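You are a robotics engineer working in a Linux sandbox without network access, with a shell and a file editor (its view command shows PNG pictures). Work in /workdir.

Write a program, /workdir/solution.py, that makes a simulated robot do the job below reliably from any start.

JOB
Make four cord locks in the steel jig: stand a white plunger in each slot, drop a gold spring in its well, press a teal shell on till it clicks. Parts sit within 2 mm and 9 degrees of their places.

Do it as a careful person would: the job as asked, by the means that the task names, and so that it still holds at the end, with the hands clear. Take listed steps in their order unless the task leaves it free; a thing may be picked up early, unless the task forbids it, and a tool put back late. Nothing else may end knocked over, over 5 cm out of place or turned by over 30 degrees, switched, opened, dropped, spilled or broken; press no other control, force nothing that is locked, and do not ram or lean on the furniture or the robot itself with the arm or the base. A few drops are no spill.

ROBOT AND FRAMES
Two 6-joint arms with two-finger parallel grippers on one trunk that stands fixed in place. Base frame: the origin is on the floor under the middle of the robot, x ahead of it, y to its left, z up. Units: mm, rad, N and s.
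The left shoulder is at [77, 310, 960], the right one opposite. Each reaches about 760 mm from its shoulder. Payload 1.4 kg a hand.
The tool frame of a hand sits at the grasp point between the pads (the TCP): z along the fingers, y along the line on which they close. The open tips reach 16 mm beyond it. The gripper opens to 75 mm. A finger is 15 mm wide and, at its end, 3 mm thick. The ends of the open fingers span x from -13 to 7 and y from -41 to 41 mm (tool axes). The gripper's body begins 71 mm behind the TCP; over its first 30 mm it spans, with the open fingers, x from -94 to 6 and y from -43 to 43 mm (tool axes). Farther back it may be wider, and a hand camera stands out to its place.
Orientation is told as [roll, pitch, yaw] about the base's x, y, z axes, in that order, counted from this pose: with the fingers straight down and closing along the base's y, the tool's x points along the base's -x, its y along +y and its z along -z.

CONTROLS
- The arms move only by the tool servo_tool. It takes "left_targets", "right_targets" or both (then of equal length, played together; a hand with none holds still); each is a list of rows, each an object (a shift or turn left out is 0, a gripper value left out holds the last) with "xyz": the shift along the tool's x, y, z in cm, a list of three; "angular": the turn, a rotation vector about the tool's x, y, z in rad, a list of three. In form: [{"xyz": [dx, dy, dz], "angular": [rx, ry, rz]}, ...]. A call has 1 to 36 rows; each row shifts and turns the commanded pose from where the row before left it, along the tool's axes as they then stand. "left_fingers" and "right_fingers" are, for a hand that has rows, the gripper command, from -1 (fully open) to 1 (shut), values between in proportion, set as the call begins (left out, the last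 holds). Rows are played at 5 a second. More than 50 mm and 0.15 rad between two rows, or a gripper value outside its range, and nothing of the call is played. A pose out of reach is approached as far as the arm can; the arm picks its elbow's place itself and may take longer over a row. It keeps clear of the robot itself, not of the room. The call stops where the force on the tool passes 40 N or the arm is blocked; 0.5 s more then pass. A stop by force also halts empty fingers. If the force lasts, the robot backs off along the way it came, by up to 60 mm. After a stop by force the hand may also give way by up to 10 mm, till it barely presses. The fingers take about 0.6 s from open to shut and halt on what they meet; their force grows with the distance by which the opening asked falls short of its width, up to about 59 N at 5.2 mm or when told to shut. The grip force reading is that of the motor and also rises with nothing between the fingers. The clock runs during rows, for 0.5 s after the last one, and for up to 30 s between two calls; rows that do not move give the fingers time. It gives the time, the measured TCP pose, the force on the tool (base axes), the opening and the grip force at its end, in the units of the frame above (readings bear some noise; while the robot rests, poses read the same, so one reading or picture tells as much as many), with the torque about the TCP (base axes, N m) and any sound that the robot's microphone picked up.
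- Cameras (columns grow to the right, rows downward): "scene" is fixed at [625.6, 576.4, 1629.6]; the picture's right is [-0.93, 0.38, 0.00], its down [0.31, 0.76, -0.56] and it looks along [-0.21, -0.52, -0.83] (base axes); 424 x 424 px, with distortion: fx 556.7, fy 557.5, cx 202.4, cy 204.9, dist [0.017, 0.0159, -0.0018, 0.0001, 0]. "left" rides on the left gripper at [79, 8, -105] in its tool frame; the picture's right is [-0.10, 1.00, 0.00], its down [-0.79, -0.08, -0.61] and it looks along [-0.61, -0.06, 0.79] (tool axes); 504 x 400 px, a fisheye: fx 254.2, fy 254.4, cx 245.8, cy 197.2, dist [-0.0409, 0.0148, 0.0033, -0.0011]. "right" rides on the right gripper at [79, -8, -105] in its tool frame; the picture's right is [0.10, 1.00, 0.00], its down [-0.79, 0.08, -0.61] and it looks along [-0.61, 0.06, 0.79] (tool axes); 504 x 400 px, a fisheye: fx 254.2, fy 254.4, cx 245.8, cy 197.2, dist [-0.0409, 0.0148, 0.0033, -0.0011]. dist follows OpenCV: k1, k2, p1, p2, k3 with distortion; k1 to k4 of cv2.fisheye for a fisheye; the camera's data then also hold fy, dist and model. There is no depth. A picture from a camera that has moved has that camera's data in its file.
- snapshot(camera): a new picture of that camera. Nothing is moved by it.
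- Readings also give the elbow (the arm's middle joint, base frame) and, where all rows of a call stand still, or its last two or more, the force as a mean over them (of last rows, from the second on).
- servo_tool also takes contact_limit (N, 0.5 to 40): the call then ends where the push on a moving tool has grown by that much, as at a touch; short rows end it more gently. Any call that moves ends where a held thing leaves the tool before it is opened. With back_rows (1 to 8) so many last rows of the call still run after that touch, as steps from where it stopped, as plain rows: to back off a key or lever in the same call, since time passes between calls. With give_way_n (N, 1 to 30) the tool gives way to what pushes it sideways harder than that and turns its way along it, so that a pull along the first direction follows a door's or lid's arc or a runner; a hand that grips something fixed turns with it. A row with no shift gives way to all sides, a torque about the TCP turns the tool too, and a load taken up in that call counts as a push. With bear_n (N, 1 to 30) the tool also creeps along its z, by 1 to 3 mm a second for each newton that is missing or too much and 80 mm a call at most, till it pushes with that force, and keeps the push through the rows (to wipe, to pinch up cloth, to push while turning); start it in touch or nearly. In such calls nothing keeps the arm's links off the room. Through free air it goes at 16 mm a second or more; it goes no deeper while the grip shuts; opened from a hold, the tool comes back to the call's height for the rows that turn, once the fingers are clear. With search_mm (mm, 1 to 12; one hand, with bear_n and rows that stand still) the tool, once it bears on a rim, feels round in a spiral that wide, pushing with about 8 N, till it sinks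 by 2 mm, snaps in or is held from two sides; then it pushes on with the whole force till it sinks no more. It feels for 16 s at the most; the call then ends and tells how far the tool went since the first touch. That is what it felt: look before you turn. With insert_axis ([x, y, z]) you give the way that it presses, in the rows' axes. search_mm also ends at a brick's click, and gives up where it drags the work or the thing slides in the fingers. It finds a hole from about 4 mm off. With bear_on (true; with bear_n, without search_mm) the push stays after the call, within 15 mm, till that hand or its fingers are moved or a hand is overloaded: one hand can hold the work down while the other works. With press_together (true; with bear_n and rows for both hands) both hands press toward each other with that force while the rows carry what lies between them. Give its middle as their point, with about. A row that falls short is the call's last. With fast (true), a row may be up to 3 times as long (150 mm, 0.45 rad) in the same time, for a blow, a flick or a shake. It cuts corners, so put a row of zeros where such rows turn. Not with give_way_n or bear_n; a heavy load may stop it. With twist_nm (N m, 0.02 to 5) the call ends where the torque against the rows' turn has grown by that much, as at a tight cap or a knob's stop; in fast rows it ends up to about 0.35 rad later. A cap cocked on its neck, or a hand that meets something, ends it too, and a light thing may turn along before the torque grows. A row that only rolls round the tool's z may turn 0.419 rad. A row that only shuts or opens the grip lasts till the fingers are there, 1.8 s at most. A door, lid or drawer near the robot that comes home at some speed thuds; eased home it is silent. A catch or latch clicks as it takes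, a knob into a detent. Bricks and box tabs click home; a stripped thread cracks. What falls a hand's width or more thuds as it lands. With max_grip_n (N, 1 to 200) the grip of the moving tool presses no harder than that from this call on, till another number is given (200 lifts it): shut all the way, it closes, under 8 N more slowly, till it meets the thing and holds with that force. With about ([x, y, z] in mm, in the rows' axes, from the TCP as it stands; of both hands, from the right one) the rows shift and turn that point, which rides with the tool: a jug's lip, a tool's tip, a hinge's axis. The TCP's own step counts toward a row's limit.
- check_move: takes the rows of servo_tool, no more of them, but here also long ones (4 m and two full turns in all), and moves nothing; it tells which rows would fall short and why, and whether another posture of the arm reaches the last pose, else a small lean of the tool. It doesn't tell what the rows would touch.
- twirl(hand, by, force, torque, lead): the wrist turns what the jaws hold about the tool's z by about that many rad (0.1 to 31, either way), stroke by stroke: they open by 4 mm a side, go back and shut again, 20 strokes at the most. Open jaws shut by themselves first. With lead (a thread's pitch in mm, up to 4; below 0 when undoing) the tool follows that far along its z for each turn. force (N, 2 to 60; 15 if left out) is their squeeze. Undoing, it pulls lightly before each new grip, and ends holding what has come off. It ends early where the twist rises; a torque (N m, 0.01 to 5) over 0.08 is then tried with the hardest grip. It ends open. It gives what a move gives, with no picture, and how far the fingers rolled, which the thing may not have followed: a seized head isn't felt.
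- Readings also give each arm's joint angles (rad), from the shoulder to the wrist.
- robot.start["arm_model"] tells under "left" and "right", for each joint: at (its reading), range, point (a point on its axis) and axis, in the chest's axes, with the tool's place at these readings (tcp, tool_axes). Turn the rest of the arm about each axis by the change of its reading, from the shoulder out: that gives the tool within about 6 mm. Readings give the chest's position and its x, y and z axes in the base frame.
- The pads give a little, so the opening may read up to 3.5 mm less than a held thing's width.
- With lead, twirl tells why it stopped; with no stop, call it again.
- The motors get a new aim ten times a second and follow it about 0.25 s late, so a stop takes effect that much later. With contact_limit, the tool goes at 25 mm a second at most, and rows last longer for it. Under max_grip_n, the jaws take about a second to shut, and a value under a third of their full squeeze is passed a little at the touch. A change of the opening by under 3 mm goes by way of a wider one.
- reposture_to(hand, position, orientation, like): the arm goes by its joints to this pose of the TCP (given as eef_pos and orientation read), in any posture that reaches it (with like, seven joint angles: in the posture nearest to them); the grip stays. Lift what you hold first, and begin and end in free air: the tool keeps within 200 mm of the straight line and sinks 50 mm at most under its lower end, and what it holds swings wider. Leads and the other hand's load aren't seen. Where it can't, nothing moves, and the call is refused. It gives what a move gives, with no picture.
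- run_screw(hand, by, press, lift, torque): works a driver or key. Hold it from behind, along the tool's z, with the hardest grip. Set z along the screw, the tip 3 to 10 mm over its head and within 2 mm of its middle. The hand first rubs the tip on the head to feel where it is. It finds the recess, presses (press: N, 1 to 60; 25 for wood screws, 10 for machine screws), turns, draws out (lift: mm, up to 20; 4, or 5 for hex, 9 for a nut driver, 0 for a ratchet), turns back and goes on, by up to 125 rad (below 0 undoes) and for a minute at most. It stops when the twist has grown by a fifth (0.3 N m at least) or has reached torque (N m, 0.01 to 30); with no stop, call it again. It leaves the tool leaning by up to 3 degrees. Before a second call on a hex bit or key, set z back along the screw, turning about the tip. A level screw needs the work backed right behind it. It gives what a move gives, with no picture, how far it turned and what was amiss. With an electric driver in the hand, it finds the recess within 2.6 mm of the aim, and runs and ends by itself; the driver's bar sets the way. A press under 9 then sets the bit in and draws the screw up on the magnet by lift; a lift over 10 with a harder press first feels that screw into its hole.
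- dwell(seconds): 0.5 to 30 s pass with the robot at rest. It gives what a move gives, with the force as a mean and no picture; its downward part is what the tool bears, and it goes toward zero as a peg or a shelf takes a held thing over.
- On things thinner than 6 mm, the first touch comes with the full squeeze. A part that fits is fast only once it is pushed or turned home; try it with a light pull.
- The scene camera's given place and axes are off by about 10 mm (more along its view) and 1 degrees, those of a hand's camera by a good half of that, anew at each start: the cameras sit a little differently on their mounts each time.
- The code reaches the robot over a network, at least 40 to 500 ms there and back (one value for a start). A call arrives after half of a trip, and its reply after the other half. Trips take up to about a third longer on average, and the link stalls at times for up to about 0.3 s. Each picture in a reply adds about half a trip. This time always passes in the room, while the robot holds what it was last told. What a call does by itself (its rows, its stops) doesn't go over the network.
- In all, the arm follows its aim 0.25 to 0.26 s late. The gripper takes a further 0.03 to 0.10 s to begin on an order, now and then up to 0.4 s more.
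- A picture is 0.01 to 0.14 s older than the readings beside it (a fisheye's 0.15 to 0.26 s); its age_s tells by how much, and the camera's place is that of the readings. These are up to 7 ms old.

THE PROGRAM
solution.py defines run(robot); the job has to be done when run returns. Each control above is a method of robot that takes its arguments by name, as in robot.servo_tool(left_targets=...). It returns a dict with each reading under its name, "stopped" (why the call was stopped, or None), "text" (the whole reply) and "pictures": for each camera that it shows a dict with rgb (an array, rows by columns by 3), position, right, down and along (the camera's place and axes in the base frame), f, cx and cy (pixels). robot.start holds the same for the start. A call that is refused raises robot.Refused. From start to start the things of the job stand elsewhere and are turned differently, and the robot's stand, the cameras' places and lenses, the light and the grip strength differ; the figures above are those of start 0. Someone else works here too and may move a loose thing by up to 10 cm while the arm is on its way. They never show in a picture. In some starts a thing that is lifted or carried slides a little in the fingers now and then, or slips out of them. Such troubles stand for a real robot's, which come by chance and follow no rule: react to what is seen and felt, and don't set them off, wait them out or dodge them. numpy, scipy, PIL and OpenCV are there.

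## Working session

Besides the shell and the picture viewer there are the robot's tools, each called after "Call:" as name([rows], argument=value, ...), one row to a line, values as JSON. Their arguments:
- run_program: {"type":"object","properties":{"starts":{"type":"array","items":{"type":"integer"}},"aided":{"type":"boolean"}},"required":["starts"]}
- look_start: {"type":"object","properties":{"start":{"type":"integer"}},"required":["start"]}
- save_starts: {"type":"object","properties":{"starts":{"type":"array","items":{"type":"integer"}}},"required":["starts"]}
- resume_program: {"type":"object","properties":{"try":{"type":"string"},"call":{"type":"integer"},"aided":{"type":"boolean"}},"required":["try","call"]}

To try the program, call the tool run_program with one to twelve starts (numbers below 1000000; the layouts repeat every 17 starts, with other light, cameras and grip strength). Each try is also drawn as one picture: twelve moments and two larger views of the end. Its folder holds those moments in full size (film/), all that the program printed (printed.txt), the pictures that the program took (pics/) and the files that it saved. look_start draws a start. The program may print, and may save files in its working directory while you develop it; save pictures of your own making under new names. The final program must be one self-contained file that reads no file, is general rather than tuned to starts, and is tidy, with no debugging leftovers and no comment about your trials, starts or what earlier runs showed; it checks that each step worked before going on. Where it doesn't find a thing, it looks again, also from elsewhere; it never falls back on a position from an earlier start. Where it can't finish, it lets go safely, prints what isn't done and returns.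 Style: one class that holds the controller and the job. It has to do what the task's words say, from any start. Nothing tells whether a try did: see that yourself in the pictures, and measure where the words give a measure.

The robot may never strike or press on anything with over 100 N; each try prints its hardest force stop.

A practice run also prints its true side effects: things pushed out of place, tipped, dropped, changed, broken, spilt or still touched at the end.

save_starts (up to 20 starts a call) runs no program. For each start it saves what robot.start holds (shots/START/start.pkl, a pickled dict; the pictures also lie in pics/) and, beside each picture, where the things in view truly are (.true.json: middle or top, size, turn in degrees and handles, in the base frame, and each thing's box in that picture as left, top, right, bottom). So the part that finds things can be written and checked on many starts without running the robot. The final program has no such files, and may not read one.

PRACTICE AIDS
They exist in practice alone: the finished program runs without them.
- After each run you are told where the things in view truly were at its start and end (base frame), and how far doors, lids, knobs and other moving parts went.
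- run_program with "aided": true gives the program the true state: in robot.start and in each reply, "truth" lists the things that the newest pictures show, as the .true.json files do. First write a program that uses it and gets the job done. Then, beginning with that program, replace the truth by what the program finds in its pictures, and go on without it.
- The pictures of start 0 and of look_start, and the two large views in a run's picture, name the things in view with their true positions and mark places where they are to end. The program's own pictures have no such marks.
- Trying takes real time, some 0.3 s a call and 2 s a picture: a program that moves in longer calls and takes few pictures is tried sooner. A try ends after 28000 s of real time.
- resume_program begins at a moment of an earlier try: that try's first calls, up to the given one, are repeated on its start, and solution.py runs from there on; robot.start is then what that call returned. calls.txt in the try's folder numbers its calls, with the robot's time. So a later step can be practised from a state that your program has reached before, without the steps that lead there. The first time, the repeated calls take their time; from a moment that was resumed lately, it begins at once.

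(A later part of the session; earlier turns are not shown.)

View /workdir/pics/m.png

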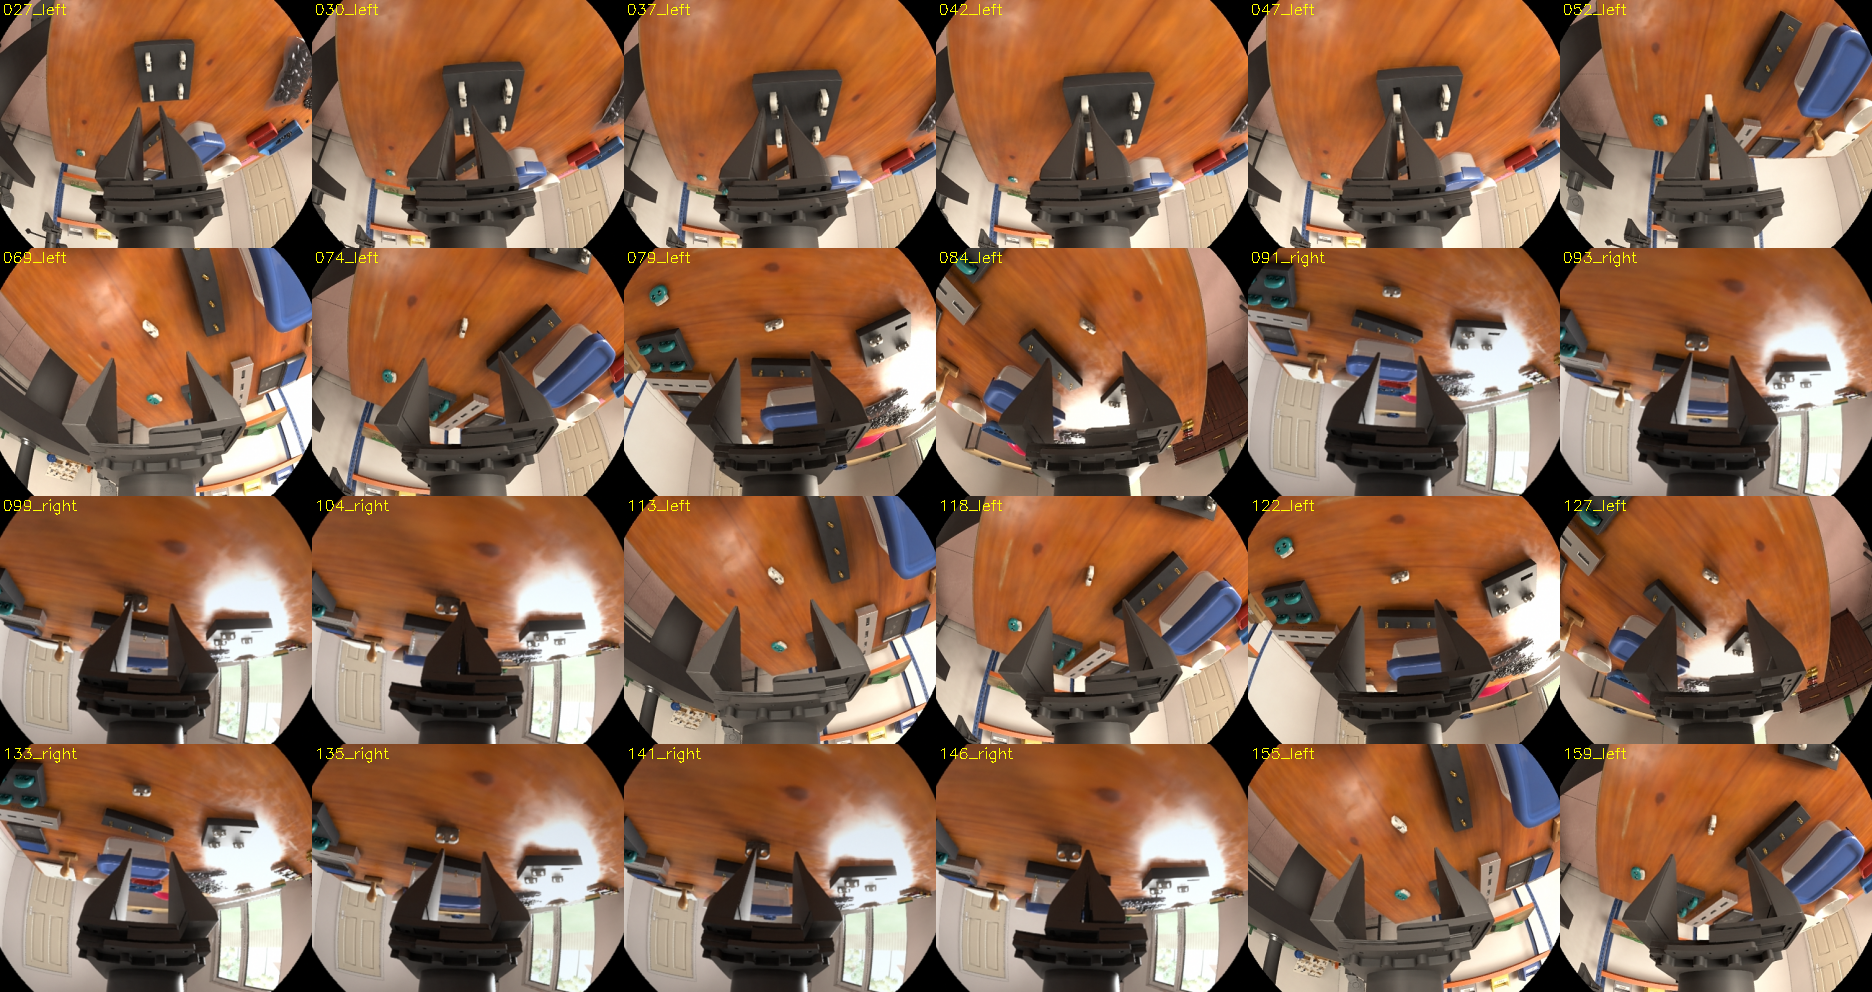

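```bash
cd /workdir; ls; wc -l src/*; cat src/a_head.py src/b_core.py
```

```text
build.sh
cs_pl.pkl
dev.py
drops.py
e1.py
e2.py
e3.py
ed.py
errs.py
ev.py
ev2.py
final.py
find.pkl
find_old.pkl
insp.py
job.py
kin.py
lay.py
lay2.py
lay3.py
lg.sh
match.pkl
mk.sh
mont.py
o1.py
o2.py
o3.py
o4.py
o_a.txt
o_b.txt
o_c.txt
o_d.txt
off.py
pics
r20.pkl
reach.py
rp.py
runs
s1.py
s10.py
s11.py
s12.py
s13.py
s14.py
s15.py
s16.py
s17.py
s18.py
s19.py
s2.py
s20.py
s21.py
s22.py
s23.py
s24.py
s25.py
s26.py
s27.py
s28.py
s29.py
s3.py
s30.py
s31.py
s32.py
s33.py
s34.py
s35.py
s36.py
s37.py
s38.py
s39.py
s4.py
s5.py
s6.py
s7.py
s8.py
s9.py
shells_s.pkl
shots
solution.py
src
src_bak1
src_bak2
src_bak3
src_bak4
src_bak5
src_bak6
src_bak7
src_bak8
src_bak9
start0
t1.py
t10.py
t11.py
t12.py
t13.py
t14.py
t15.py
t16.py
t17.py
t18.py
t19.py
t2.py
t20.py
t21.py
t22.py
t23.py
t24.py
t25.py
t26.py
t27.py
t28.py
t29.py
t3.py
t30.py
t31.py
t32.py
t33.py
t34.py
t4.py
t5.py
t6.py
t7.py
t8.py
t9.py
v1.py
v2.py
v3.py
v4.py
vis.py
x1.py
x10.py
x11.py
x12.py
x13.py
x14.py
x2.py
x3.py
x4.py
x5.py
x6.py
x7.py
x8.py
x9.py
xbase.py
xcommon.py
  236 src/a_head.py
  117 src/b_core.py
  125 src/c_vision.py
  109 src/d_filter.py
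  122 src/e_search.py
  218 src/e_z_loose.py
  142 src/f_motion.py
  129 src/g_plan.py
  379 src/h_steps.py
 1577 total
"""Assemble four cord locks in the steel jig, guided by the hand cameras.

Lengths are in mm and angles in rad. A pose is a pair (position, 3x3 axes). "Read" poses are what
the motors report; "true" poses are the filter's estimate of where the hand really is.
"""
from contextlib import suppress
from functools import cache, partial
from itertools import permutations, product
from types import SimpleNamespace

import cv2
import numpy as np
from scipy import ndimage
from scipy.spatial import Delaunay
from scipy.spatial.transform import Rotation

HANDS = ("left", "right")
SIDE = {"left": 1.0, "right": -1.0}
JOINTS = [0, 1, 3, 4, 5, 6]
UP = np.array([0.0, 0.0, 1.0])
BOX = np.array([[-0.5, -0.5, 0.0], [0.5, 0.5, 1.0]])  # corners of a unit box that stands on the origin
FINGERS_DOWN = np.diag([-1.0, 1.0, -1.0])
MAX_OPENING = 75.0
TIP = 16.0  # how far the fingertips reach beyond the TCP
GRIP = np.array([1.0, 0.0, 13.0])  # the point between the fingertips by which a part is held
LAG = 1.5  # how far over its command the tool comes to rest in free air
TRAVEL = 128.0  # height of the TCP over the table between fixtures
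TILT = SimpleNamespace(least=-0.58, easy=0.17, most=0.93)  # beyond these ends the gripper meets the table
TILTS = (TILT.least, -0.35, -0.15, 0.0, TILT.easy, 0.26, 0.35, 0.44, 0.53, 0.61, 0.68, 0.76, 0.84)  # tilting lengthens the reach
TRUNK = SimpleNamespace(low=160.0, high=135.0, step=100.0)  # the least x of the gripper, under and over a step in height
ELBOW = SimpleNamespace(least=0.55, travel=0.8, good=1.05)  # a nearly straight arm is unsteady
TABLE_GUESS = 740.0  # only the starting value of the filter

# Length, width, height, and the places of the slots or pockets.
POCKETS = [(x, y) for x in (-30.0, 30.0) for y in (-24.0, 24.0)]
FIXTURES = {
    "jig": (188.0, 44.0, 20.6, [(x, 0.0) for x in (-69.0, -23.0, 23.0, 69.0)]),
    "plunger": (110.0, 84.0, 18.0, POCKETS),
    "spring": (140.0, 30.0, 18.0, [(x, 0.0) for x in (-54.0, -18.0, 18.0, 54.0)]),
    "shell": (110.0, 84.0, 18.0, POCKETS),
}

# Length, width and height of a part, and the depth of its pocket.
PARTS = {"plunger": (26.0, 6.0, 19.0, 6.0), "spring": (4.0, 4.0, 16.0, 6.0), "shell": (35.0, 11.0, 24.0, 7.0)}
SEATED = {"plunger": -5.5, "spring": 2.4, "shell": 0.2}  # height of a fitted part's foot over the jig's top
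ENTRY = {"plunger": 0.0, "spring": 13.5, "shell": 18.4}  # the same height where it begins to go on
RELEASE = {"plunger": -5.5, "spring": 10.0, "shell": 0.2}  # and where it is let go
# Where a part is held, over its foot: by its faces, and by its ends, where the fingers must pass its round shoulders.
GRIP_HEIGHT = {"plunger": (14.0, 14.0), "spring": (13.5, 13.5), "shell": (18.0, 15.0)}
# By how much the fingers open wider than a part and are set off its middle: as a rule, then where space is tight.
LEEWAYS = ((11.0, 0.0), (11.0, 4.5), (11.0, -4.5), (4.0, 0.0), (4.0, 4.5), (4.0, -4.5))
REGRIP = 1.5  # the cost of setting a part down and gripping it anew
# Aims at a slot, ahead of the hand and to its side, in the order in which they are tried.
PECKS = ((0, 0), (0, 0), (1.5, 0), (0, 1), (0, -1), (-1.5, 0), (3, 0), (-3, 0), (0, 2), (0, -2), (4.5, 0), (-4.5, 0))

# How square a part's outline is, the radius of its rim, and its dark openings: for each the way that
# it faces, its middle, and two steps from there to the lighter material around it.
SHAPES = {
    "plunger": (4.5, 0.7, [((0, y, 0), (x, 3 * y, 3.4), (4.6, 0, 0), (0, 0, 4.6)) for x in (-7.3, 7.3) for y in (-1, 1)]
                + [((0, 0, 1), (0, 0, 9.0), (4.5, 0, 0), (7, 0, 0))]),
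    "spring": (6.0, 0.5, []),
    "shell": (2.6, 4.0, [((0, y, 0), (x, 5 * y, 0), (5.2, 0, 0), (0, 0, 5.2)) for x in (-7.3, 7.3) for y in (-1, 1)]
              + [((0, y, 0), (0, 5 * y, z), (2.5, 0, 0), (3.5, 0, 0)) for z in (-5.5, -7.5) for y in (-1, 1)]
              + [((0, 0, -1), (x, 0, -11), (0, 4.8, 0), (4, 4.8, 0)) for x in (-6, 0, 6)]),
}
EDGE_TRUST = {"plunger": 0.9, "spring": 0.15, "shell": 0.4}  # how much a loose part's outline counts beside its colour
LIKENESS = {"plunger": 1.2, "spring": 0.3, "shell": 0.8}  # the score from which pictures show a part
SEEN = {"spring": 0.2, "shell": 0.6}  # the same for one picture of a fitted part; a plunger is checked by its depth
PATIENCE = 16  # steps that are spent on one part

FLIPS = np.outer([0, np.pi], np.eye(6)[5])  # a trial pose as it is, and with head and foot exchanged
CHART = 900  # the charts of the table reach this far ahead and to either side
CLUTTER = 80.0  # the greatest height that is allowed for other things on the table

# Places (x, y, z) and headings from which the left hand looks over the table; the right one mirrors them.
LOOKOUTS = ((300, 280, 900, 0.2), (400, 200, 880, 0.0), (330, 60, 880, -0.5), (260, 60, 900, 0.3))
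MORE_LOOKOUTS = ((470, 200, 900, -0.5), (480, 290, 900, 0.0), (470, 80, 900, 0.3), (400, 340, 900, -0.8),
                 (350, 180, 900, 0.8), (280, 180, 900, -0.8), (420, 0, 900, -0.9), (450, 160, 950, 0.0))
SLOT = (28.5, 8.5)  # mouth of a slot in the jig
SIGHT = 480.0  # farthest distance at which a fixture is measured

# A fixture's top edges, foot edges and slot edges: their weights, and by how many pixels blur and
# glare may shift them outward, all alike and side by side.
EDGE_WEIGHT = (1.0, 0.1, 0.5)
EDGE_BIAS = ((0.4, 0.15), (0.5, 0.5), (0.5, 0.4))

# Filter state: for each arm its camera mount, joint offsets, sag and a local remainder;
# then x, y and yaw of each fixture, and the table's height.
ARM_SPREAD = np.r_[[2.0] * 3, [0.008] * 3, [0.03] * 6, [0.01] * 4, [0.8] * 3, [0.004] * 3]
ARM_STATE = {"left": np.arange(0, 22), "right": np.arange(22, 44)}
FIXTURE_STATE = {name: np.arange(44 + 3 * i, 47 + 3 * i) for i, name in enumerate(FIXTURES)}
TABLE_STATE = 56


def turn(vector):
    """Rotation matrix of a rotation vector."""
    return cv2.Rodrigues(np.asarray(vector, float))[0]


def turn_of(matrix):
    """Rotation vector of a rotation matrix."""
    return Rotation.from_matrix(matrix).as_rotvec()


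def tool_axes(heading, tilt=0.0):
    """Fingers down, the camera looking toward heading, the tips swung that way by tilt."""
    return turn(heading * UP) @ turn([0.0, -tilt, 0.0]) @ FINGERS_DOWN


def grip_pose(point, heading, tilt):
    """The tool's pose that has its gripping point here."""
    axes = tool_axes(heading, tilt)
    return point - axes @ GRIP, axes


def raised(pose, height):
    return pose[0] + height * UP, pose[1]


def unit(vectors):
    return vectors / (np.linalg.norm(vectors, axis=-1, keepdims=True) + 1e-12)


def compose(frame, pose):
    """A pose that is told in a frame, in that frame's own surroundings."""
    return frame[0] + frame[1] @ pose[0], frame[1] @ pose[1]


def relative(pose, frame):
    """A pose told in another pose's frame."""
    return frame[1].T @ (pose[0] - frame[0]), frame[1].T @ pose[1]


def distance(pose, other):
    """How far apart two poses are, with a turn counted at a lever of 200 mm."""
    return np.linalg.norm(pose[0] - other[0]) + 200 * np.linalg.norm(turn_of(pose[1] @ other[1].T))


def outline(length, width, step=4.0):
    """Points on a level rectangle about the origin, with their tangents and outward normals."""
    points, tangents, normals = [], [], []
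    for axis, half, offset in ((0, length / 2, width / 2), (1, width / 2, length / 2)):
        for sign in (-1.0, 1.0):
            tangent, normal = np.eye(3)[axis], sign * np.eye(3)[1 - axis]
            for along in np.linspace(2 - half, half - 2, max(2, int(2 * half / step))):
                points.append(along * tangent + offset * normal)
                tangents.append(tangent)
                normals.append(normal)
    return np.array(points), np.array(tangents), np.array(normals)


@cache
def part_shape(name, count=20):
    """A part as a flat ring with tangents, widened by a ball and by a thickness, and the points of its openings."""
    (length, width, height, _), (squareness, rounding, openings) = PARTS[name], SHAPES[name]
    angles = np.linspace(0, 2 * np.pi, 2000)
    curve = np.c_[np.cos(angles), 0 * angles, np.sin(angles)]
    curve = np.sign(curve) * np.abs(curve) ** (2 / squareness) * (np.array([length, width, height]) / 2 - rounding)
    way = np.cumsum(np.linalg.norm(np.diff(curve, axis=0), axis=1))
    index = np.searchsorted(way, (np.arange(count) + 0.5) * way[-1] / count)
    marks = [(facing, middle, *np.add(middle, steps), *np.subtract(middle, steps)) for facing, middle, *steps in openings]
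    return (curve[index], unit(curve[index + 1] - curve[index]), rounding, np.array([0, width / 2 - rounding, 0]),
            np.reshape(marks, (-1, 6, 3)))


def extent(name, direction):
    """How far a part reaches from its middle in a direction that is told in its own axes."""
    ring, _, rounding, flat, _ = part_shape(name)
    return (ring @ direction).max() + abs(flat @ direction) + rounding


def heading_of(vector):
    return np.arctan2(vector[1], vector[0])


def trial_pose(trial):
    """The pose of a trial, which holds a part's middle, then its yaw, lean and spin."""
    return trial[:3], Rotation.from_euler("ZXY", trial[3:]).as_matrix()


def finger_thickness(z):
    """Thickness of a finger's front face at the tool's z."""
    return np.interp(z, [-55.0, -13.0, TIP], [24.4, 6.5, 1.3])


def finger_back(z):
    """The tool's x of a finger's sloping back at the tool's z; its front is at 7."""
    return np.interp(z, [-71.0, TIP], [-94.0, -6.0])


@cache
def gripper_shape(opening):
    """Points on the fingers, the gripper's body and its camera, with a margin that grows outward."""
    fingers = [(x, sign * (opening / 2 + y), z) for z in np.r_[TIP:-14:-3, -20:-72:-10]
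               for x in np.linspace(finger_back(z), 7, 7) for y in (0, finger_thickness(z) + 0.7) for sign in (-1, 1)]
    body = product(np.linspace(-98, 8, 8), np.linspace(-46, 46, 11), (-51, -71, -105))
    camera = [(x, y, z) for x, z in ((30, -105), (50, -105), (66, -92), (79, -92), (90, -105), (92, -118))
              for y in np.linspace(-24, 24, 7)]
    return np.array([*fingers, *body, *camera]) * [1.04, 1.04, 1.0]


def sample(image, pixels):
    """Bilinear samples of an image at an array of (column, row) pairs."""
    flat = np.asarray(pixels, np.float32).reshape(-1, pixels.shape[-2], 2)
    values = cv2.remap(image, flat[..., 0], flat[..., 1], cv2.INTER_LINEAR, borderMode=cv2.BORDER_REPLICATE)
    return values.reshape(pixels.shape[:-1] + image.shape[2:])


def edge_field(image, blur):
    """Doubled direction of the colour edges as two channels; weak edges count less."""
    smooth = cv2.GaussianBlur(image, (0, 0), blur)
    gx, gy = (cv2.Sobel(smooth, cv2.CV_32F, dx, 1 - dx) / 8 for dx in (1, 0))
    xx, yy, xy = (gx * gx).sum(-1), (gy * gy).sum(-1), (gx * gy).sum(-1)
    return np.stack([xx - yy, 2 * xy], -1) / (xx + yy + 30.0)[..., None]


def part_colour(name, colours, plate):
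    """Which of these colours may be the named part's, seen against a plate of that colour."""
    red, green, blue = np.moveaxis(colours * (plate.mean() + 20) / (plate + 20), -1, 0)
    if name == "shell":
        return (green > 1.3 * red + 10) & (blue > red + 8) & (green > 0.8 * blue)
    if name == "spring":
        return (green > 1.25 * blue + 8) & (red > 0.9 * green) & (green > 0.68 * red)
    return (np.minimum(red, blue) > plate.mean() + 20) & (blue > 0.7 * red)


class Setback(Exception):
    """A step that did not work out."""
    steps = 1


class Impasse(Setback):
    """A setback that is unlikely to pass by trying again."""
    steps = 4


class CordLockJob:
    def __init__(self, robot):
        self.robot = robot
        self.reading = robot.start
        self.arms = {hand: self.build_arm(hand) for hand in HANDS}
        self.state = np.zeros(TABLE_STATE + 1)
        self.state[TABLE_STATE] = TABLE_GUESS
        self.spread = np.diag(np.r_[ARM_SPREAD, ARM_SPREAD, np.ones(12), 6.0] ** 2)
        self.found, self.overviews = set(), []
        self.clutter = self.relief = None
        self.stages, self.latched = [0] * 4, set()  # for each slot how many parts it has; the slots that have clicked
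        self.stock = {name: [0, 1, 2, 3] for name in PARTS}
        self.stray = None  # about where a part is that is in no pocket, slot or hand
        self.setbacks, self.random = 0, np.random.default_rng(0)

    # ---------------------------------------------------------------- kinematics

    def build_arm(self, hand):
        start = self.robot.start
        model, chest = start["arm_model"][hand], np.array(start["chest position"])
        arm = SimpleNamespace(
            at=np.array(model["at"])[JOINTS], limits=np.array(model["range"])[JOINTS],
            points=np.array(model["point"])[JOINTS] + chest, axes=unit(np.array(model["axis"])[JOINTS]),
            tool=(np.array(model["tcp"]) + chest, Rotation.from_matrix(np.array(model["tool_axes"]).T).as_matrix()))
        (tcp, axes), joint_axes, arm.upright = self.chain(arm, np.array([0, 0, 1, 1, 1, 0]) * np.pi / 2)
        arm.limits[2, 0] = ELBOW.least
        arm.signs = np.sign([joint_axes[0, 2], joint_axes[4, 0], joint_axes[5, 2]])
        arm.wrist = axes.T @ (np.r_[arm.upright[5, :2], arm.upright[4, 2]] - tcp)
        arm.held = arm.last_view = None
        arm.command = position, axes = self.read_pose(hand)
        picture = start["pictures"][hand]
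        camera_axes = Rotation.from_matrix(np.array([picture[key] for key in ("right", "down", "along")]).T)
        arm.mount = axes.T @ (picture["position"] - position), axes.T @ camera_axes.as_matrix()
        return arm

    @staticmethod
    def chain(arm, angles):
        """The tool's pose at these joint angles, with each joint's axis and a point on it."""
        axes, shift, joint_axes, points = np.eye(3), np.zeros(3), [], []
        for axis, point, change in zip(arm.axes, arm.points, angles - arm.at):
            joint_axes.append(axes @ axis)
            points.append(axes @ point + shift)
            step = turn(axis * change)
            shift, axes = shift + axes @ (point - step @ point), axes @ step
        return (axes @ arm.tool[0] + shift, axes @ arm.tool[1]), np.array(joint_axes), np.array(points)

    def solve(self, hand, pose):
        """Joint angles for a pose, and the margin (rad) to the nearest limit; below 0 if out of reach."""
        arm = self.arms[hand]
        base, shoulder, elbow, wrist, knuckle = arm.upright[:5]
        centre = pose[0] + pose[1] @ arm.wrist - base
        azimuth = np.arctan2(centre[1], centre[0])
        pitch, roll, spin = Rotation.from_matrix(turn(-azimuth * UP) @ pose[1] @ FINGERS_DOWN).as_euler("YXZ")
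        drop, forearm = wrist[2] - knuckle[2], wrist - elbow
        out = np.hypot(*centre[:2]) - (shoulder[0] - base[0]) + drop * np.sin(pitch)
        up = centre[2] + base[2] - shoulder[2] + drop * np.cos(pitch)
        upper, lower = elbow[2] - shoulder[2], np.linalg.norm(forearm)
        cosine = (out ** 2 + up ** 2 - upper ** 2 - lower ** 2) / (2 * upper * lower)
        bend = np.arccos(np.clip(cosine, -1, 1))
        lean = np.arctan2(out, up) - np.arctan2(lower * np.sin(bend), upper + lower * np.cos(bend))
        fold = bend + np.arctan2(forearm[2], forearm[0])
        angles = np.array([azimuth * arm.signs[0], lean, fold, np.pi + pitch - lean - fold,
                           np.pi / 2 + roll * arm.signs[1], spin * arm.signs[2]])
        return angles, np.min(np.r_[angles - arm.limits[:, 0], arm.limits[:, 1] - angles]) - 0.03 - max(0.0, cosine - 1)

    def read_pose(self, hand):
        axes = Rotation.from_euler("xyz", self.reading[hand + "_orientation"]).as_matrix() @ FINGERS_DOWN
        return np.array(self.reading[hand + "_eef_pos"], float), axes

    def posture(self, hand, read):
        """Joint angles of a read pose, and the weight's leverage on the four joints that sag."""
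        angles = self.solve(hand, read)[0]
        (tcp, axes), joint_axes, points = self.chain(self.arms[hand], angles)
        weights = ((points[2], 1.5, 2), (points[3], 1.0, 3), (tcp + axes @ [-44.0, 0.0, -120.0], 1.0, 6))
        levers = [sum(mass * (centre - points[j]) for centre, mass, link in weights if link > j) for j in range(1, 5)]
        return angles, (np.cross(levers, -UP) * joint_axes[1:5]).sum(1) / 100

    def tool_at(self, hand, posture, state):
        """True pose of the tool in a posture, for one value of the filter's state."""
        errors = state[ARM_STATE[hand]]
        angles = posture[0] + errors[6:12] + np.r_[0, errors[12:16] * posture[1], 0]
        position, axes = compose(self.chain(self.arms[hand], angles)[0], (errors[:3], turn(errors[3:6])))
        return position + errors[16:19], turn(errors[19:22]) @ axes

    def camera_at(self, hand, posture, state):
        return compose(self.tool_at(hand, posture, state), self.arms[hand].mount)

    def true_pose(self, hand, read=None):
        return self.tool_at(hand, self.posture(hand, read or self.read_pose(hand)), self.state)

    def read_for(self, hand, true):
        """What the motors will read when the tool truly has this pose."""
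        read = true
        for _ in range(4):
            position, axes = self.true_pose(hand, read)
            model_position, model_axes = self.chain(self.arms[hand], self.solve(hand, read)[0])[0]
            read = model_position + true[0] - position, true[1] @ axes.T @ model_axes
        return read

    # ---------------------------------------------------------------- fixtures

    def fixture_pose(self, name, state=None):
        """Middle of a fixture's top face, and its axes."""
        state = self.state if state is None else state
        x, y, yaw = state[FIXTURE_STATE[name]]
        return np.array([x, y, state[TABLE_STATE] + FIXTURES[name][2]]), turn(yaw * UP)

    def seat(self, name, index, height=0.0):
        """The point this high over the mouth of a slot or pocket."""
        centre, axes = self.fixture_pose(name)
        return centre + axes @ np.r_[FIXTURES[name][3][index], height]

    def loosen(self, name, shift, angle):
        """Allow for a fixture having been nudged."""
        index = FIXTURE_STATE[name]
        self.spread[index, index] += np.array([shift, shift, angle]) ** 2
```

```bash
cd /workdir; cat src/e_search.py src/e_z_loose.py
```

```text
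    # ---------------------------------------------------------------- finding the fixtures

    def search(self, view, name, anywhere):
        """Likely values of a fixture's x, y, yaw and the table's height, the best first."""
        length, width, height, seats = FIXTURES[name]
        eye = (camera := self.camera_at(view.hand, view.posture, self.state))[0]
        level, known = self.state[TABLE_STATE] + height, self.state[FIXTURE_STATE[name]]
        middle, span, cell = (eye[:2], SIGHT, 2.0) if anywhere else (known[:2], 150.0, 1.0)
        steps = np.arange(-span, span + 1, cell)
        ground = np.stack(np.broadcast_arrays(middle[0] + steps, middle[1] + steps[:, None], level), -1)
        pixels = self.project(view, camera, ground)
        shown = self.is_free(view.free, pixels) & (np.linalg.norm(ground - eye, axis=-1) < SIGHT)
        flat = sample(view.image, pixels)
        field = edge_field(flat, 0.8) * shown[..., None]
        busy = cv2.blur(np.linalg.norm(field, axis=-1), (int(10 / cell),) * 2)
        plain = (np.ptp(flat, axis=-1) < 0.4 * flat.max(-1) + 8) & shown
        sides, ends = outline(length, width, step=length / 12), outline(length, width, step=width / 8)
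        points, normals = (np.vstack([sides[k][sides[2][:, 0] == 0], ends[k][ends[2][:, 0] != 0]]) for k in (0, 2))
        marks = np.vstack([points[:, :2], seats, 0.5 * np.add(seats[:-1], seats[1:])]) @ [1, 1j]
        facing, count = (normals[:, :2] @ [1, 1j]) ** 2, len(points)

        def scores(trials, blur):
            layers = np.dstack([cv2.GaussianBlur(field, (0, 0), blur / cell) * (1 + blur / 3), busy, shown])
            spin = np.exp(1j * trials[:, 2:3])
            spots = (trials[:, :1] + 1j * trials[:, 1:2] + marks * spin * trials[:, 3:] + span * (1 + 1j)) / cell
            values = sample(layers.astype(np.float32), np.stack([spots.real, spots.imag], -1))
            edge = ((values[:, :count, 0] - 1j * values[:, :count, 1]) * facing * spin ** 2).real
            texture = values[:, count:count + 4, 2].mean(1) - values[:, count + 4:, 2].mean(1)
            return np.minimum(edge, 0.8).sum(1) / (values[:, :count, 3].sum(1) + 0.2 * count) + 0.4 * texture

        random, guesses = np.random.default_rng(0), []
        if anywhere:
            inside = (cv2.blur(np.float32(plain), (13, 13)) > 0.6) & (cv2.blur(busy, (25, 25)) > 0.1)
            centres = (ground[..., :2] - middle)[::2, ::2][inside[::2, ::2]]
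            batches = [np.c_[centres, np.tile([yaw, 1.0], (len(centres), 1))] for yaw in np.arange(0, np.pi, 0.07)]
        else:
            batches = [random.normal([0, 0, known[2], 1], [10, 10, 0.05, 0.025], (4000, 4))]
        if not len(batches[0]):
            return []
        trials, score = np.vstack(batches), np.concatenate([scores(batch, 3.0) for batch in batches])
        for _ in range(4):
            best = trials[np.argmax(score)]
            score[np.linalg.norm(trials[:, :2] - best[:2], axis=1) < (25 if anywhere else 5)] = -1
            for blur in (2.5, 1.8, 1.2, 0.8):
                nearby = random.normal(best, blur * np.array([1, 1, 0.012, 0.012]), (600, 4))
                value = scores(nearby, blur)
                best = nearby[np.argsort(value)[-5:]].mean(0)
            centre = eye + (np.r_[middle + best[:2], level] - eye) / best[3]
            guesses.append((value.max(), np.r_[centre[:2], best[2], centre[2] - height]))
        return [guess for value, guess in sorted(guesses, key=lambda item: -item[0]) if value > (0.6 if anywhere else 0.4)]

    def stocked(self, view, name, index, state):
        """Whether a holder's pocket shows its part; None where the pocket is not in view."""
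        length, width, height, depth = PARTS[name]
        seat, camera = np.r_[FIXTURES[name][3][index], 0.0], self.camera_on(view, name, state)
        body = np.mgrid[-0.35:0.36:0.1, -0.3:0.31:0.3, 0.5:1.01:0.25].reshape(3, -1).T * [length, width, height - depth]
        pixels = self.project(view, camera, seat + body)
        if not self.is_free(view.free, pixels).all():
            return None
        plate = sample(view.image, self.project(view, camera, seat + outline(length + 12, width + 16)[0]))
        return np.mean(part_colour(name, sample(view.image, pixels), np.median(plate, 0))) > 0.15

    def discover(self, view, name, anywhere=True, needed=0.7):
        """Look for a fixture all over a picture or about its last place, with no trust in that place."""
        index = FIXTURE_STATE[name]
        for guess in self.search(view, name, anywhere):
            before = self.state.copy(), self.spread.copy()
            guess[2] += np.pi * np.round((self.yaw(name) - guess[2]) / np.pi)  # its seats keep their numbers
            state = self.state.copy()
            state[np.r_[index, TABLE_STATE]] = guess
            if name != "jig":
                stock = [self.stocked(view, name, pocket, state) for pocket in self.stock[name]]
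                if stock.count(True) < 0.6 * len(stock):
                    continue
            self.spread[index] = self.spread[:, index] = 0
            self.state[index] = guess[:3]
            self.loosen(name, 40.0, 0.3)
            if self.accept(self.fit(view, name, guess, followed=False), needed):
                self.found.add(name)
                return True
            self.state, self.spread = before
        return False

    def track(self, view, name, needed):
        """Measure a known fixture where it is expected; the first in a picture is also sought close by."""
        fit = partial(self.fit, view, name, followed=name in view.followed)
        fits = [fit(None)]
        if not view.matched and fits[0][0] < 0.85:
            fits += map(fit, self.search(view, name, anywhere=False))
        if self.accept(max(fits, key=lambda result: result[0]), needed):
            view.matched.add(name)

    def measure(self, view, target=None):
        """Measure the known fixtures in a picture, and seek the others.

        A target that matches poorly is taken to be nearby if it matches there clearly; else the poor match will do.
        """
        self.drift(view)
        shown = {name: self.visible_edges(view, name, self.camera_on(view, name, self.state)).nearness.sum()
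                 for name in self.found}
        names = sorted((name for name in shown if shown[name] > (4 if name == target else 16)),
                       key=lambda name: (name != target, -shown[name]))
        for name in names:
            self.track(view, name, 0.8)
        for name in names:
            if view.matched and name not in view.matched:
                self.track(view, name, 0.8)
        if target in set(names) - view.matched:
            if self.discover(view, target, anywhere=False, needed=0.95):
                view.matched.add(target)
            else:
                self.track(view, target, 0.5 if view.matched else 0.6)
        view.matched |= {name for name in FIXTURES if name not in self.found and self.discover(view, name)}
        view.state = self.state.copy()
        return view

    def snap(self, hand):
        return self.make_view(hand, self.robot.snapshot(camera=hand)["pictures"][hand])

    def look(self, hand, target=None):
        return self.measure(self.snap(hand), target)

    # ---------------------------------------------------------------- the table

    def solids(self):
        """The fixtures and the parts that stand in them, each as a frame and two corners of a box."""
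        return [(self.fixture_pose(name), corners) for name, size in FIXTURES.items()
                for corners in [(BOX - UP) * size[:3]] + [corners for _, corners in self.standing(name)]]

    def cast(self, eye, rays):
        """How far rays go, and what they meet: 0 the table, 1 the side of a known thing, 2 its top."""
        depth, face = (self.state[TABLE_STATE] - eye[..., 2]) / np.minimum(rays[..., 2], -0.01), 0
        for (centre, axes), corners in self.solids():
            low, high = ((corner - (eye - centre) @ axes) / (rays @ axes + 1e-9) for corner in corners)
            enter, leave = np.minimum(low, high).max(-1), np.maximum(low, high).min(-1)
            meets = (enter > 0) & (enter < np.minimum(leave, depth))
            depth, face = np.where(meets, enter, depth), np.where(meets, 1 + (enter == high[..., 2]), face)
        return depth, face

    def level(self, points):
        """Height of the table or the known thing under these points."""
        return 2000 - self.cast(points * [1, 1, 0] + 2000 * UP, -UP)[0]

    def gaps(self, points):
        """How far points lie beside each fixture."""
        poses = [self.fixture_pose(name) for name in FIXTURES]
        return np.array([np.linalg.norm(np.maximum(np.abs((points - centre) @ axes)[..., :2] - np.divide(size[:2], 2), 0), axis=-1)
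                         for (centre, axes), size in zip(poses, FIXTURES.values())])

    def nearest_fixture(self, point):
        return list(FIXTURES)[np.argmin(self.gaps(point))]

    def balance(self, view, camera):
        """A picture's depths, the faces that it shows, its colours with the fixtures grey, and the table's colour."""
        rays = self.rays(view, camera, np.moveaxis(np.indices(view.free.shape)[::-1], 0, -1))
        depth, faces = self.cast(camera[0], rays)
        image, fixture, near = cv2.GaussianBlur(view.image, (0, 0), 0.7), faces > 0, (view.free > 0) & (rays[..., 2] < -0.3)
        if (fixture & near).sum() > 300:
            grey = np.median(image[fixture & near], 0) + 1
            image = np.float32(image * grey.mean() / grey)
        around = near & ~fixture & (cv2.dilate(np.uint8(fixture), np.ones((41, 41))) > 0)
        return depth, faces, image, np.median(image[around if around.sum() > 1000 else near], 0)

    def chart_clutter(self):
        """Map how high other things may stand: up to where the pictures show bare table behind them."""
        ground = np.moveaxis(np.mgrid[2:CHART:5, 2 - CHART:CHART:5, 0:1][..., 0], 0, -1) + self.state[TABLE_STATE] * UP
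        points = ground + np.arange(0, CLUTTER, 10.0)[:, None, None, None] * UP
        gaps = self.gaps(ground).min(0)
        bare, count = 0.02 * (gaps < 45), 0.02
        for view in self.overviews:
            camera = self.camera_at(view.hand, view.posture, self.state)
            depth, faces, image, table = self.balance(view, camera)
            tint, usual = (colour - colour.mean(-1, keepdims=True) for colour in (image, table))
            wood = (unit(tint) @ unit(usual) > 0.94) & (tint @ usual / (image.mean(-1) + 20) > 0.4 * usual @ usual / (table.mean() + 20))
            shown = view.free * ~ndimage.binary_dilation(faces, iterations=3) * np.minimum(1, 250 / depth) ** 3
            values = sample(np.float32(np.dstack([wood * shown, shown])), self.project(view, camera, points))
            bare, count = bare + values[..., 0], count + values[..., 1]
        heights = ndimage.grey_opening(10 * np.cumprod(bare / count < 0.4, 0).sum(0) * (gaps > 9), 2)
        self.clutter = cv2.dilate(np.kron(heights, np.ones((5, 5))).astype(np.float32), np.ones((7, 7)))

    def chart_relief(self):
        """Map the heights of the table, the fixtures and the parts in them, one cell a millimetre."""
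        self.relief = np.full_like(self.clutter, self.state[TABLE_STATE])
        for (centre, axes), corners in self.solids():
            cells = (centre + np.array(list(product(*corners.T))) @ axes.T)[:, 1::-1] + [CHART, 0]
            cv2.fillConvexPoly(self.relief, cv2.convexHull(np.int32(np.round(8 * cells))), centre[2] + corners[1, 2], shift=3)

    @staticmethod
    def charted(chart, points):
        cells = np.clip(np.round(points[..., :2] + [0, CHART]).astype(int), 0, np.subtract(chart.shape, 1))
        return chart[cells[..., 0], cells[..., 1]]

    def overlap(self, pose, opening):
        """How far the gripper has to rise to clear the table, the fixtures and the parts in them."""
        points = pose[0] + gripper_shape(opening) @ pose[1].T
        return max(0.0, 0.4 + (self.charted(self.relief, points) - points[:, 2]).max())

    def free_spots(self):
        """Points among the fixtures where the table is bare."""
        ground = np.mgrid[:CHART:10, -CHART:CHART:10, 0:1].reshape(3, -1).T + self.state[TABLE_STATE] * UP
        gaps = self.gaps(ground).min(0)
        near = ground[gaps < 30, :2]
        among = Delaunay(near).find_simplex(ground[:, :2]) >= 0
        return ground[among & (gaps > 28) & (gaps < 110) & (self.charted(cv2.dilate(self.clutter, np.ones((51, 51))), ground) == 0)]

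    # ---------------------------------------------------------------- finding loose parts

    def evidence(self, view, name, place):
        """Layers of a picture: how like the part a pixel is, whether it counts, its depth, tone and edge direction."""
        anchor = self.nearest_fixture(place)
        camera = compose(self.fixture_pose(anchor), self.camera_on(view, anchor, view.state))
        depth, faces, image, table = self.balance(view, camera)
        tones, (red, green, blue), counts = np.log(image + 20), np.moveaxis(image, -1, 0), view.free.copy()

        def usual(layer, size):
            low, span = layer.min(), np.ptp(layer) + 1e-6
            return low + cv2.medianBlur(np.uint8((layer - low) / span * 255 + 0.5), size) * span / 255

        if name == "shell":
            like = (np.minimum(green, 1.2 * blue) - red) / (green + 25) / 0.2 - 0.4
        elif name == "spring":
            yellow = image @ unit(np.cross([1, 1, 1], table)) / (green + 60) * (red > 0.9 * green)
            like = (yellow - np.maximum(usual(yellow, 21), -0.005)) / 0.04 - 0.15
        else:
            seams = cv2.morphologyEx(np.uint8(faces), cv2.MORPH_GRADIENT, np.ones((5, 5))) > 0
            white, counts = tones.min(-1), counts * ~seams
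            nearest = (ndimage.distance_transform_edt((faces != face) | (counts == 0), None, False, True) for face in range(3))
            lighter = white - np.choose(faces, [usual(white[tuple(index)], 61) for index in nearest])
            like = np.minimum(lighter / 0.25 - 0.2, (0.6 - np.ptp(tones, axis=-1)) / 0.2)
        for fixture in ("jig", name):
            for kind, corners in self.standing(fixture):
                if kind == name:
                    self.fill_hull(counts, view, relative(camera, self.fixture_pose(fixture)), list(product(*corners.T)))
        layers = np.dstack([np.clip(like, 0, 1), counts, depth, tones.mean(-1), edge_field(view.image, 0.8)])
        return SimpleNamespace(view=view, camera=camera, layers=np.float32(layers))

    def read_layers(self, sight, layers, points):
        """The layers at points in the room, with no count for points that a fixture hides, and their pixels."""
        pixels = self.project(sight.view, sight.camera, points)
        values = sample(layers, pixels)
        values[..., 1] *= np.clip((values[..., 2] - np.linalg.norm(points - sight.camera[0], axis=-1) + 4) / 3, 0, 1)
        return values, pixels @ [1, 1j]

    def resemblance(self, sights, name, trials):
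        """How well the pictures show a part for each of these trials."""
        ring, tangents, rounding, flat, marks = part_shape(name)
        axes, scores, weights = Rotation.from_euler("ZXY", trials[:, 3:]).as_matrix(), 0.0, 0.0
        for sight in sights:
            toward = unit(sight.camera[0] - trials[:, :3])
            if name == "spring":  # being round, it always faces the camera
                axes[..., 0] = unit(np.cross(toward, axes[..., 2]))
                axes[..., 1] = np.cross(axes[..., 2], axes[..., 0])
            eye = np.einsum("ni,nij->nj", toward, axes)
            normals = np.cross(eye[:, None] * np.copysign(1, eye[:, None, 1:2]), tangents)
            lengths, normals = np.linalg.norm(normals, axis=-1) + 0.1, unit(normals)
            rim = ring + flat * np.tanh(6 * normals) + rounding * normals
            local = np.hstack([0.5 * rim, rim - 1.2 * normals, rim, rim + 1.6 * normals,
                               np.tile(marks[:, 1:].reshape(-1, 3), (len(trials), 1, 1))])
            values, pixels = self.read_layers(sight, sight.layers, trials[:, None, :3] + local @ axes.transpose(0, 2, 1))
            core, inner, edge, outer, spots = np.split(values, len(ring) * np.arange(1, 5), 1)
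            across = np.exp(2j * np.angle(np.subtract(*np.split(pixels, len(ring) * np.arange(1, 5), 1)[1::2])))
            straight = edge[..., 4] * across.real + edge[..., 5] * across.imag
            weight = lengths / lengths.sum(1, keepdims=True) * np.minimum(inner[..., 1], edge[..., 1])
            score = 0.4 * core[..., 0] + 0.6 * inner[..., 0] - 0.7 * outer[..., 0] * outer[..., 1] + EDGE_TRUST[name] * straight
            spots = spots.reshape(len(trials), len(marks), 5, 6)
            around = np.minimum(np.sort(spots[:, :, 1:, 3])[..., 2], np.median(core[..., 3], 1)[:, None] + 0.12)  # no glints
            darker = np.tanh((around - spots[:, :, 0, 3]) / 0.35)
            facing = np.clip((eye @ marks[:, 0].T - 0.2) / 0.4, 0, 1) * spots[:, :, 0, 1]
            scores = scores + (weight * (score + 0.25 * (facing * (darker - 0.4)).sum(1, keepdims=True))).sum(1)
            weights = weights + 0.3 + 0.7 * weight.sum(1)
        return scores / weights

    def refine(self, sights, name, trials, free, rounds=7, keep=8):
        """Improve the best of these trials by ever smaller random steps; its score, and the trial."""
        random = np.random.default_rng(0)
        for size in 0.72 ** np.arange(rounds + 1):
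            scores = self.resemblance(sights, name, trials) - 0.12 * np.sin(2 * trials[:, 4]) ** 2
            best = trials[np.argsort(-scores)[:keep]]
            steps = random.normal(0, size * np.array(free), (30 * keep, 6)) * (random.random((30 * keep, 6)) < 0.7)
            trials = np.vstack([best, np.resize(best, steps.shape) + steps])
        return scores.max(), best[0]

    def candidates(self, sights, name, middle, radius):
        """Points about a place, clear of the clutter, where the pictures agree on something like the part."""
        steps = np.arange(-radius, radius + 1, 2.0)
        ground = np.stack(np.broadcast_arrays(middle[0] + steps, middle[1] + steps[:, None], 0.0), -1)
        points = ground + (self.level(ground) + np.array([2.0, 6.0, 11.0, 16.0])[:, None, None])[..., None] * UP
        total, count = 0.0, 0.5
        for sight in sights:
            like, counts, depth = np.moveaxis(sight.layers[..., :3], -1, 0)
            if name == "plunger":
                like = (like + np.linalg.norm(sight.layers[..., 4:], axis=-1)) / 2
            blob = cv2.GaussianBlur(like * counts, (0, 0), PARTS[name][0] / 6 + 1)
            values = self.read_layers(sight, np.dstack([blob, counts, depth]), points)[0]
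            total, count = total + np.sqrt(values[..., 0]) * values[..., 1], count + values[..., 1]
        score, points, found = (total / count * (self.charted(self.clutter, ground) == 0)).ravel(), points.reshape(-1, 3), []
        while len(found) < 14 and score.max() > 0.2:
            found.append(points[np.argmax(score)])
            score[np.linalg.norm((points - found[-1])[:, :2], axis=1) < 4 + PARTS[name][0] / 3] = 0
        return found

    def locate(self, sights, name, seeds):
        """The score and the trial of the likeliest loose part about these points."""
        def possible(fit):
            centre, axes = trial_pose(fit[1])
            return centre[2] - extent(name, axes[2]) > self.state[TABLE_STATE] - 6 and not self.charted(self.clutter, centre)

        random, fits = np.random.default_rng(0), []
        for seed in seeds:
            trials = np.c_[random.normal(seed, 1 + PARTS[name][0] / 12, (1500, 3)), random.uniform(-np.pi, np.pi, (1500, 3))]
            standing, cocked, lying = np.split(trials, 3)
            standing[:, 4:], cocked[:, 4], lying[:, 4] = 0.0, 0.0, np.pi / 2
            lying[:, 2] = self.level(lying[:, :3]) + PARTS[name][1] / 2
            fits += [self.refine(sights, name, some, [2, 2, 2, 0.2, 0.05, 0.25], 2, 5) for some in (standing, cocked, lying)]
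        fits = [self.refine(sights, name, trial + flip[None], [1.5, 1.5, 1.5, 0.15, 0.15, 0.25])
                for _, trial in sorted(filter(possible, fits), key=lambda fit: -fit[0])[:4] for flip in FLIPS]
        return max(filter(possible, fits), key=lambda fit: fit[0], default=(0.0, None))

    def settle(self, name, trial):
        """Correct a trial by what is known of how a part comes to rest."""
        trial = trial.copy()
        if name == "spring":
            axis = trial_pose(trial)[1][:, 2]
            trial[3:] = heading_of(np.copysign(1, axis[2]) * axis), 0.0, np.arctan2(np.hypot(*axis[:2]), abs(axis[2]))
        square = np.round(trial[4:] / (np.pi / 2))
        rested = np.r_[trial[:4], square * np.pi / 2]
        if square[0] % 2:
            rested[5] = trial[5]
        rested[2] = self.level(trial[:3]) + extent(name, trial_pose(rested)[1][2])
        return rested if np.all(np.abs(rested - trial)[[2, 4, 5]] < [7.5 if square[0] % 2 == 0 else 5.0, 0.45, 0.45]) else trial

    def homes(self, name, slots):
        """The empty pockets and slots for a part, each with the trial of a part that stands there."""
        places = [("jig", slot, SEATED[name]) for slot in slots]
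        places += [(name, pocket, -PARTS[name][3]) for pocket in range(4) if pocket not in self.stock[name]]
        return [(fixture, index, self.standing_trial(name, fixture, index, foot)) for fixture, index, foot in places]

    def standing_trial(self, name, fixture, index, foot):
        return np.r_[self.seat(fixture, index, foot + PARTS[name][2] / 2), self.yaw(fixture), 0.0, 0.0]
```

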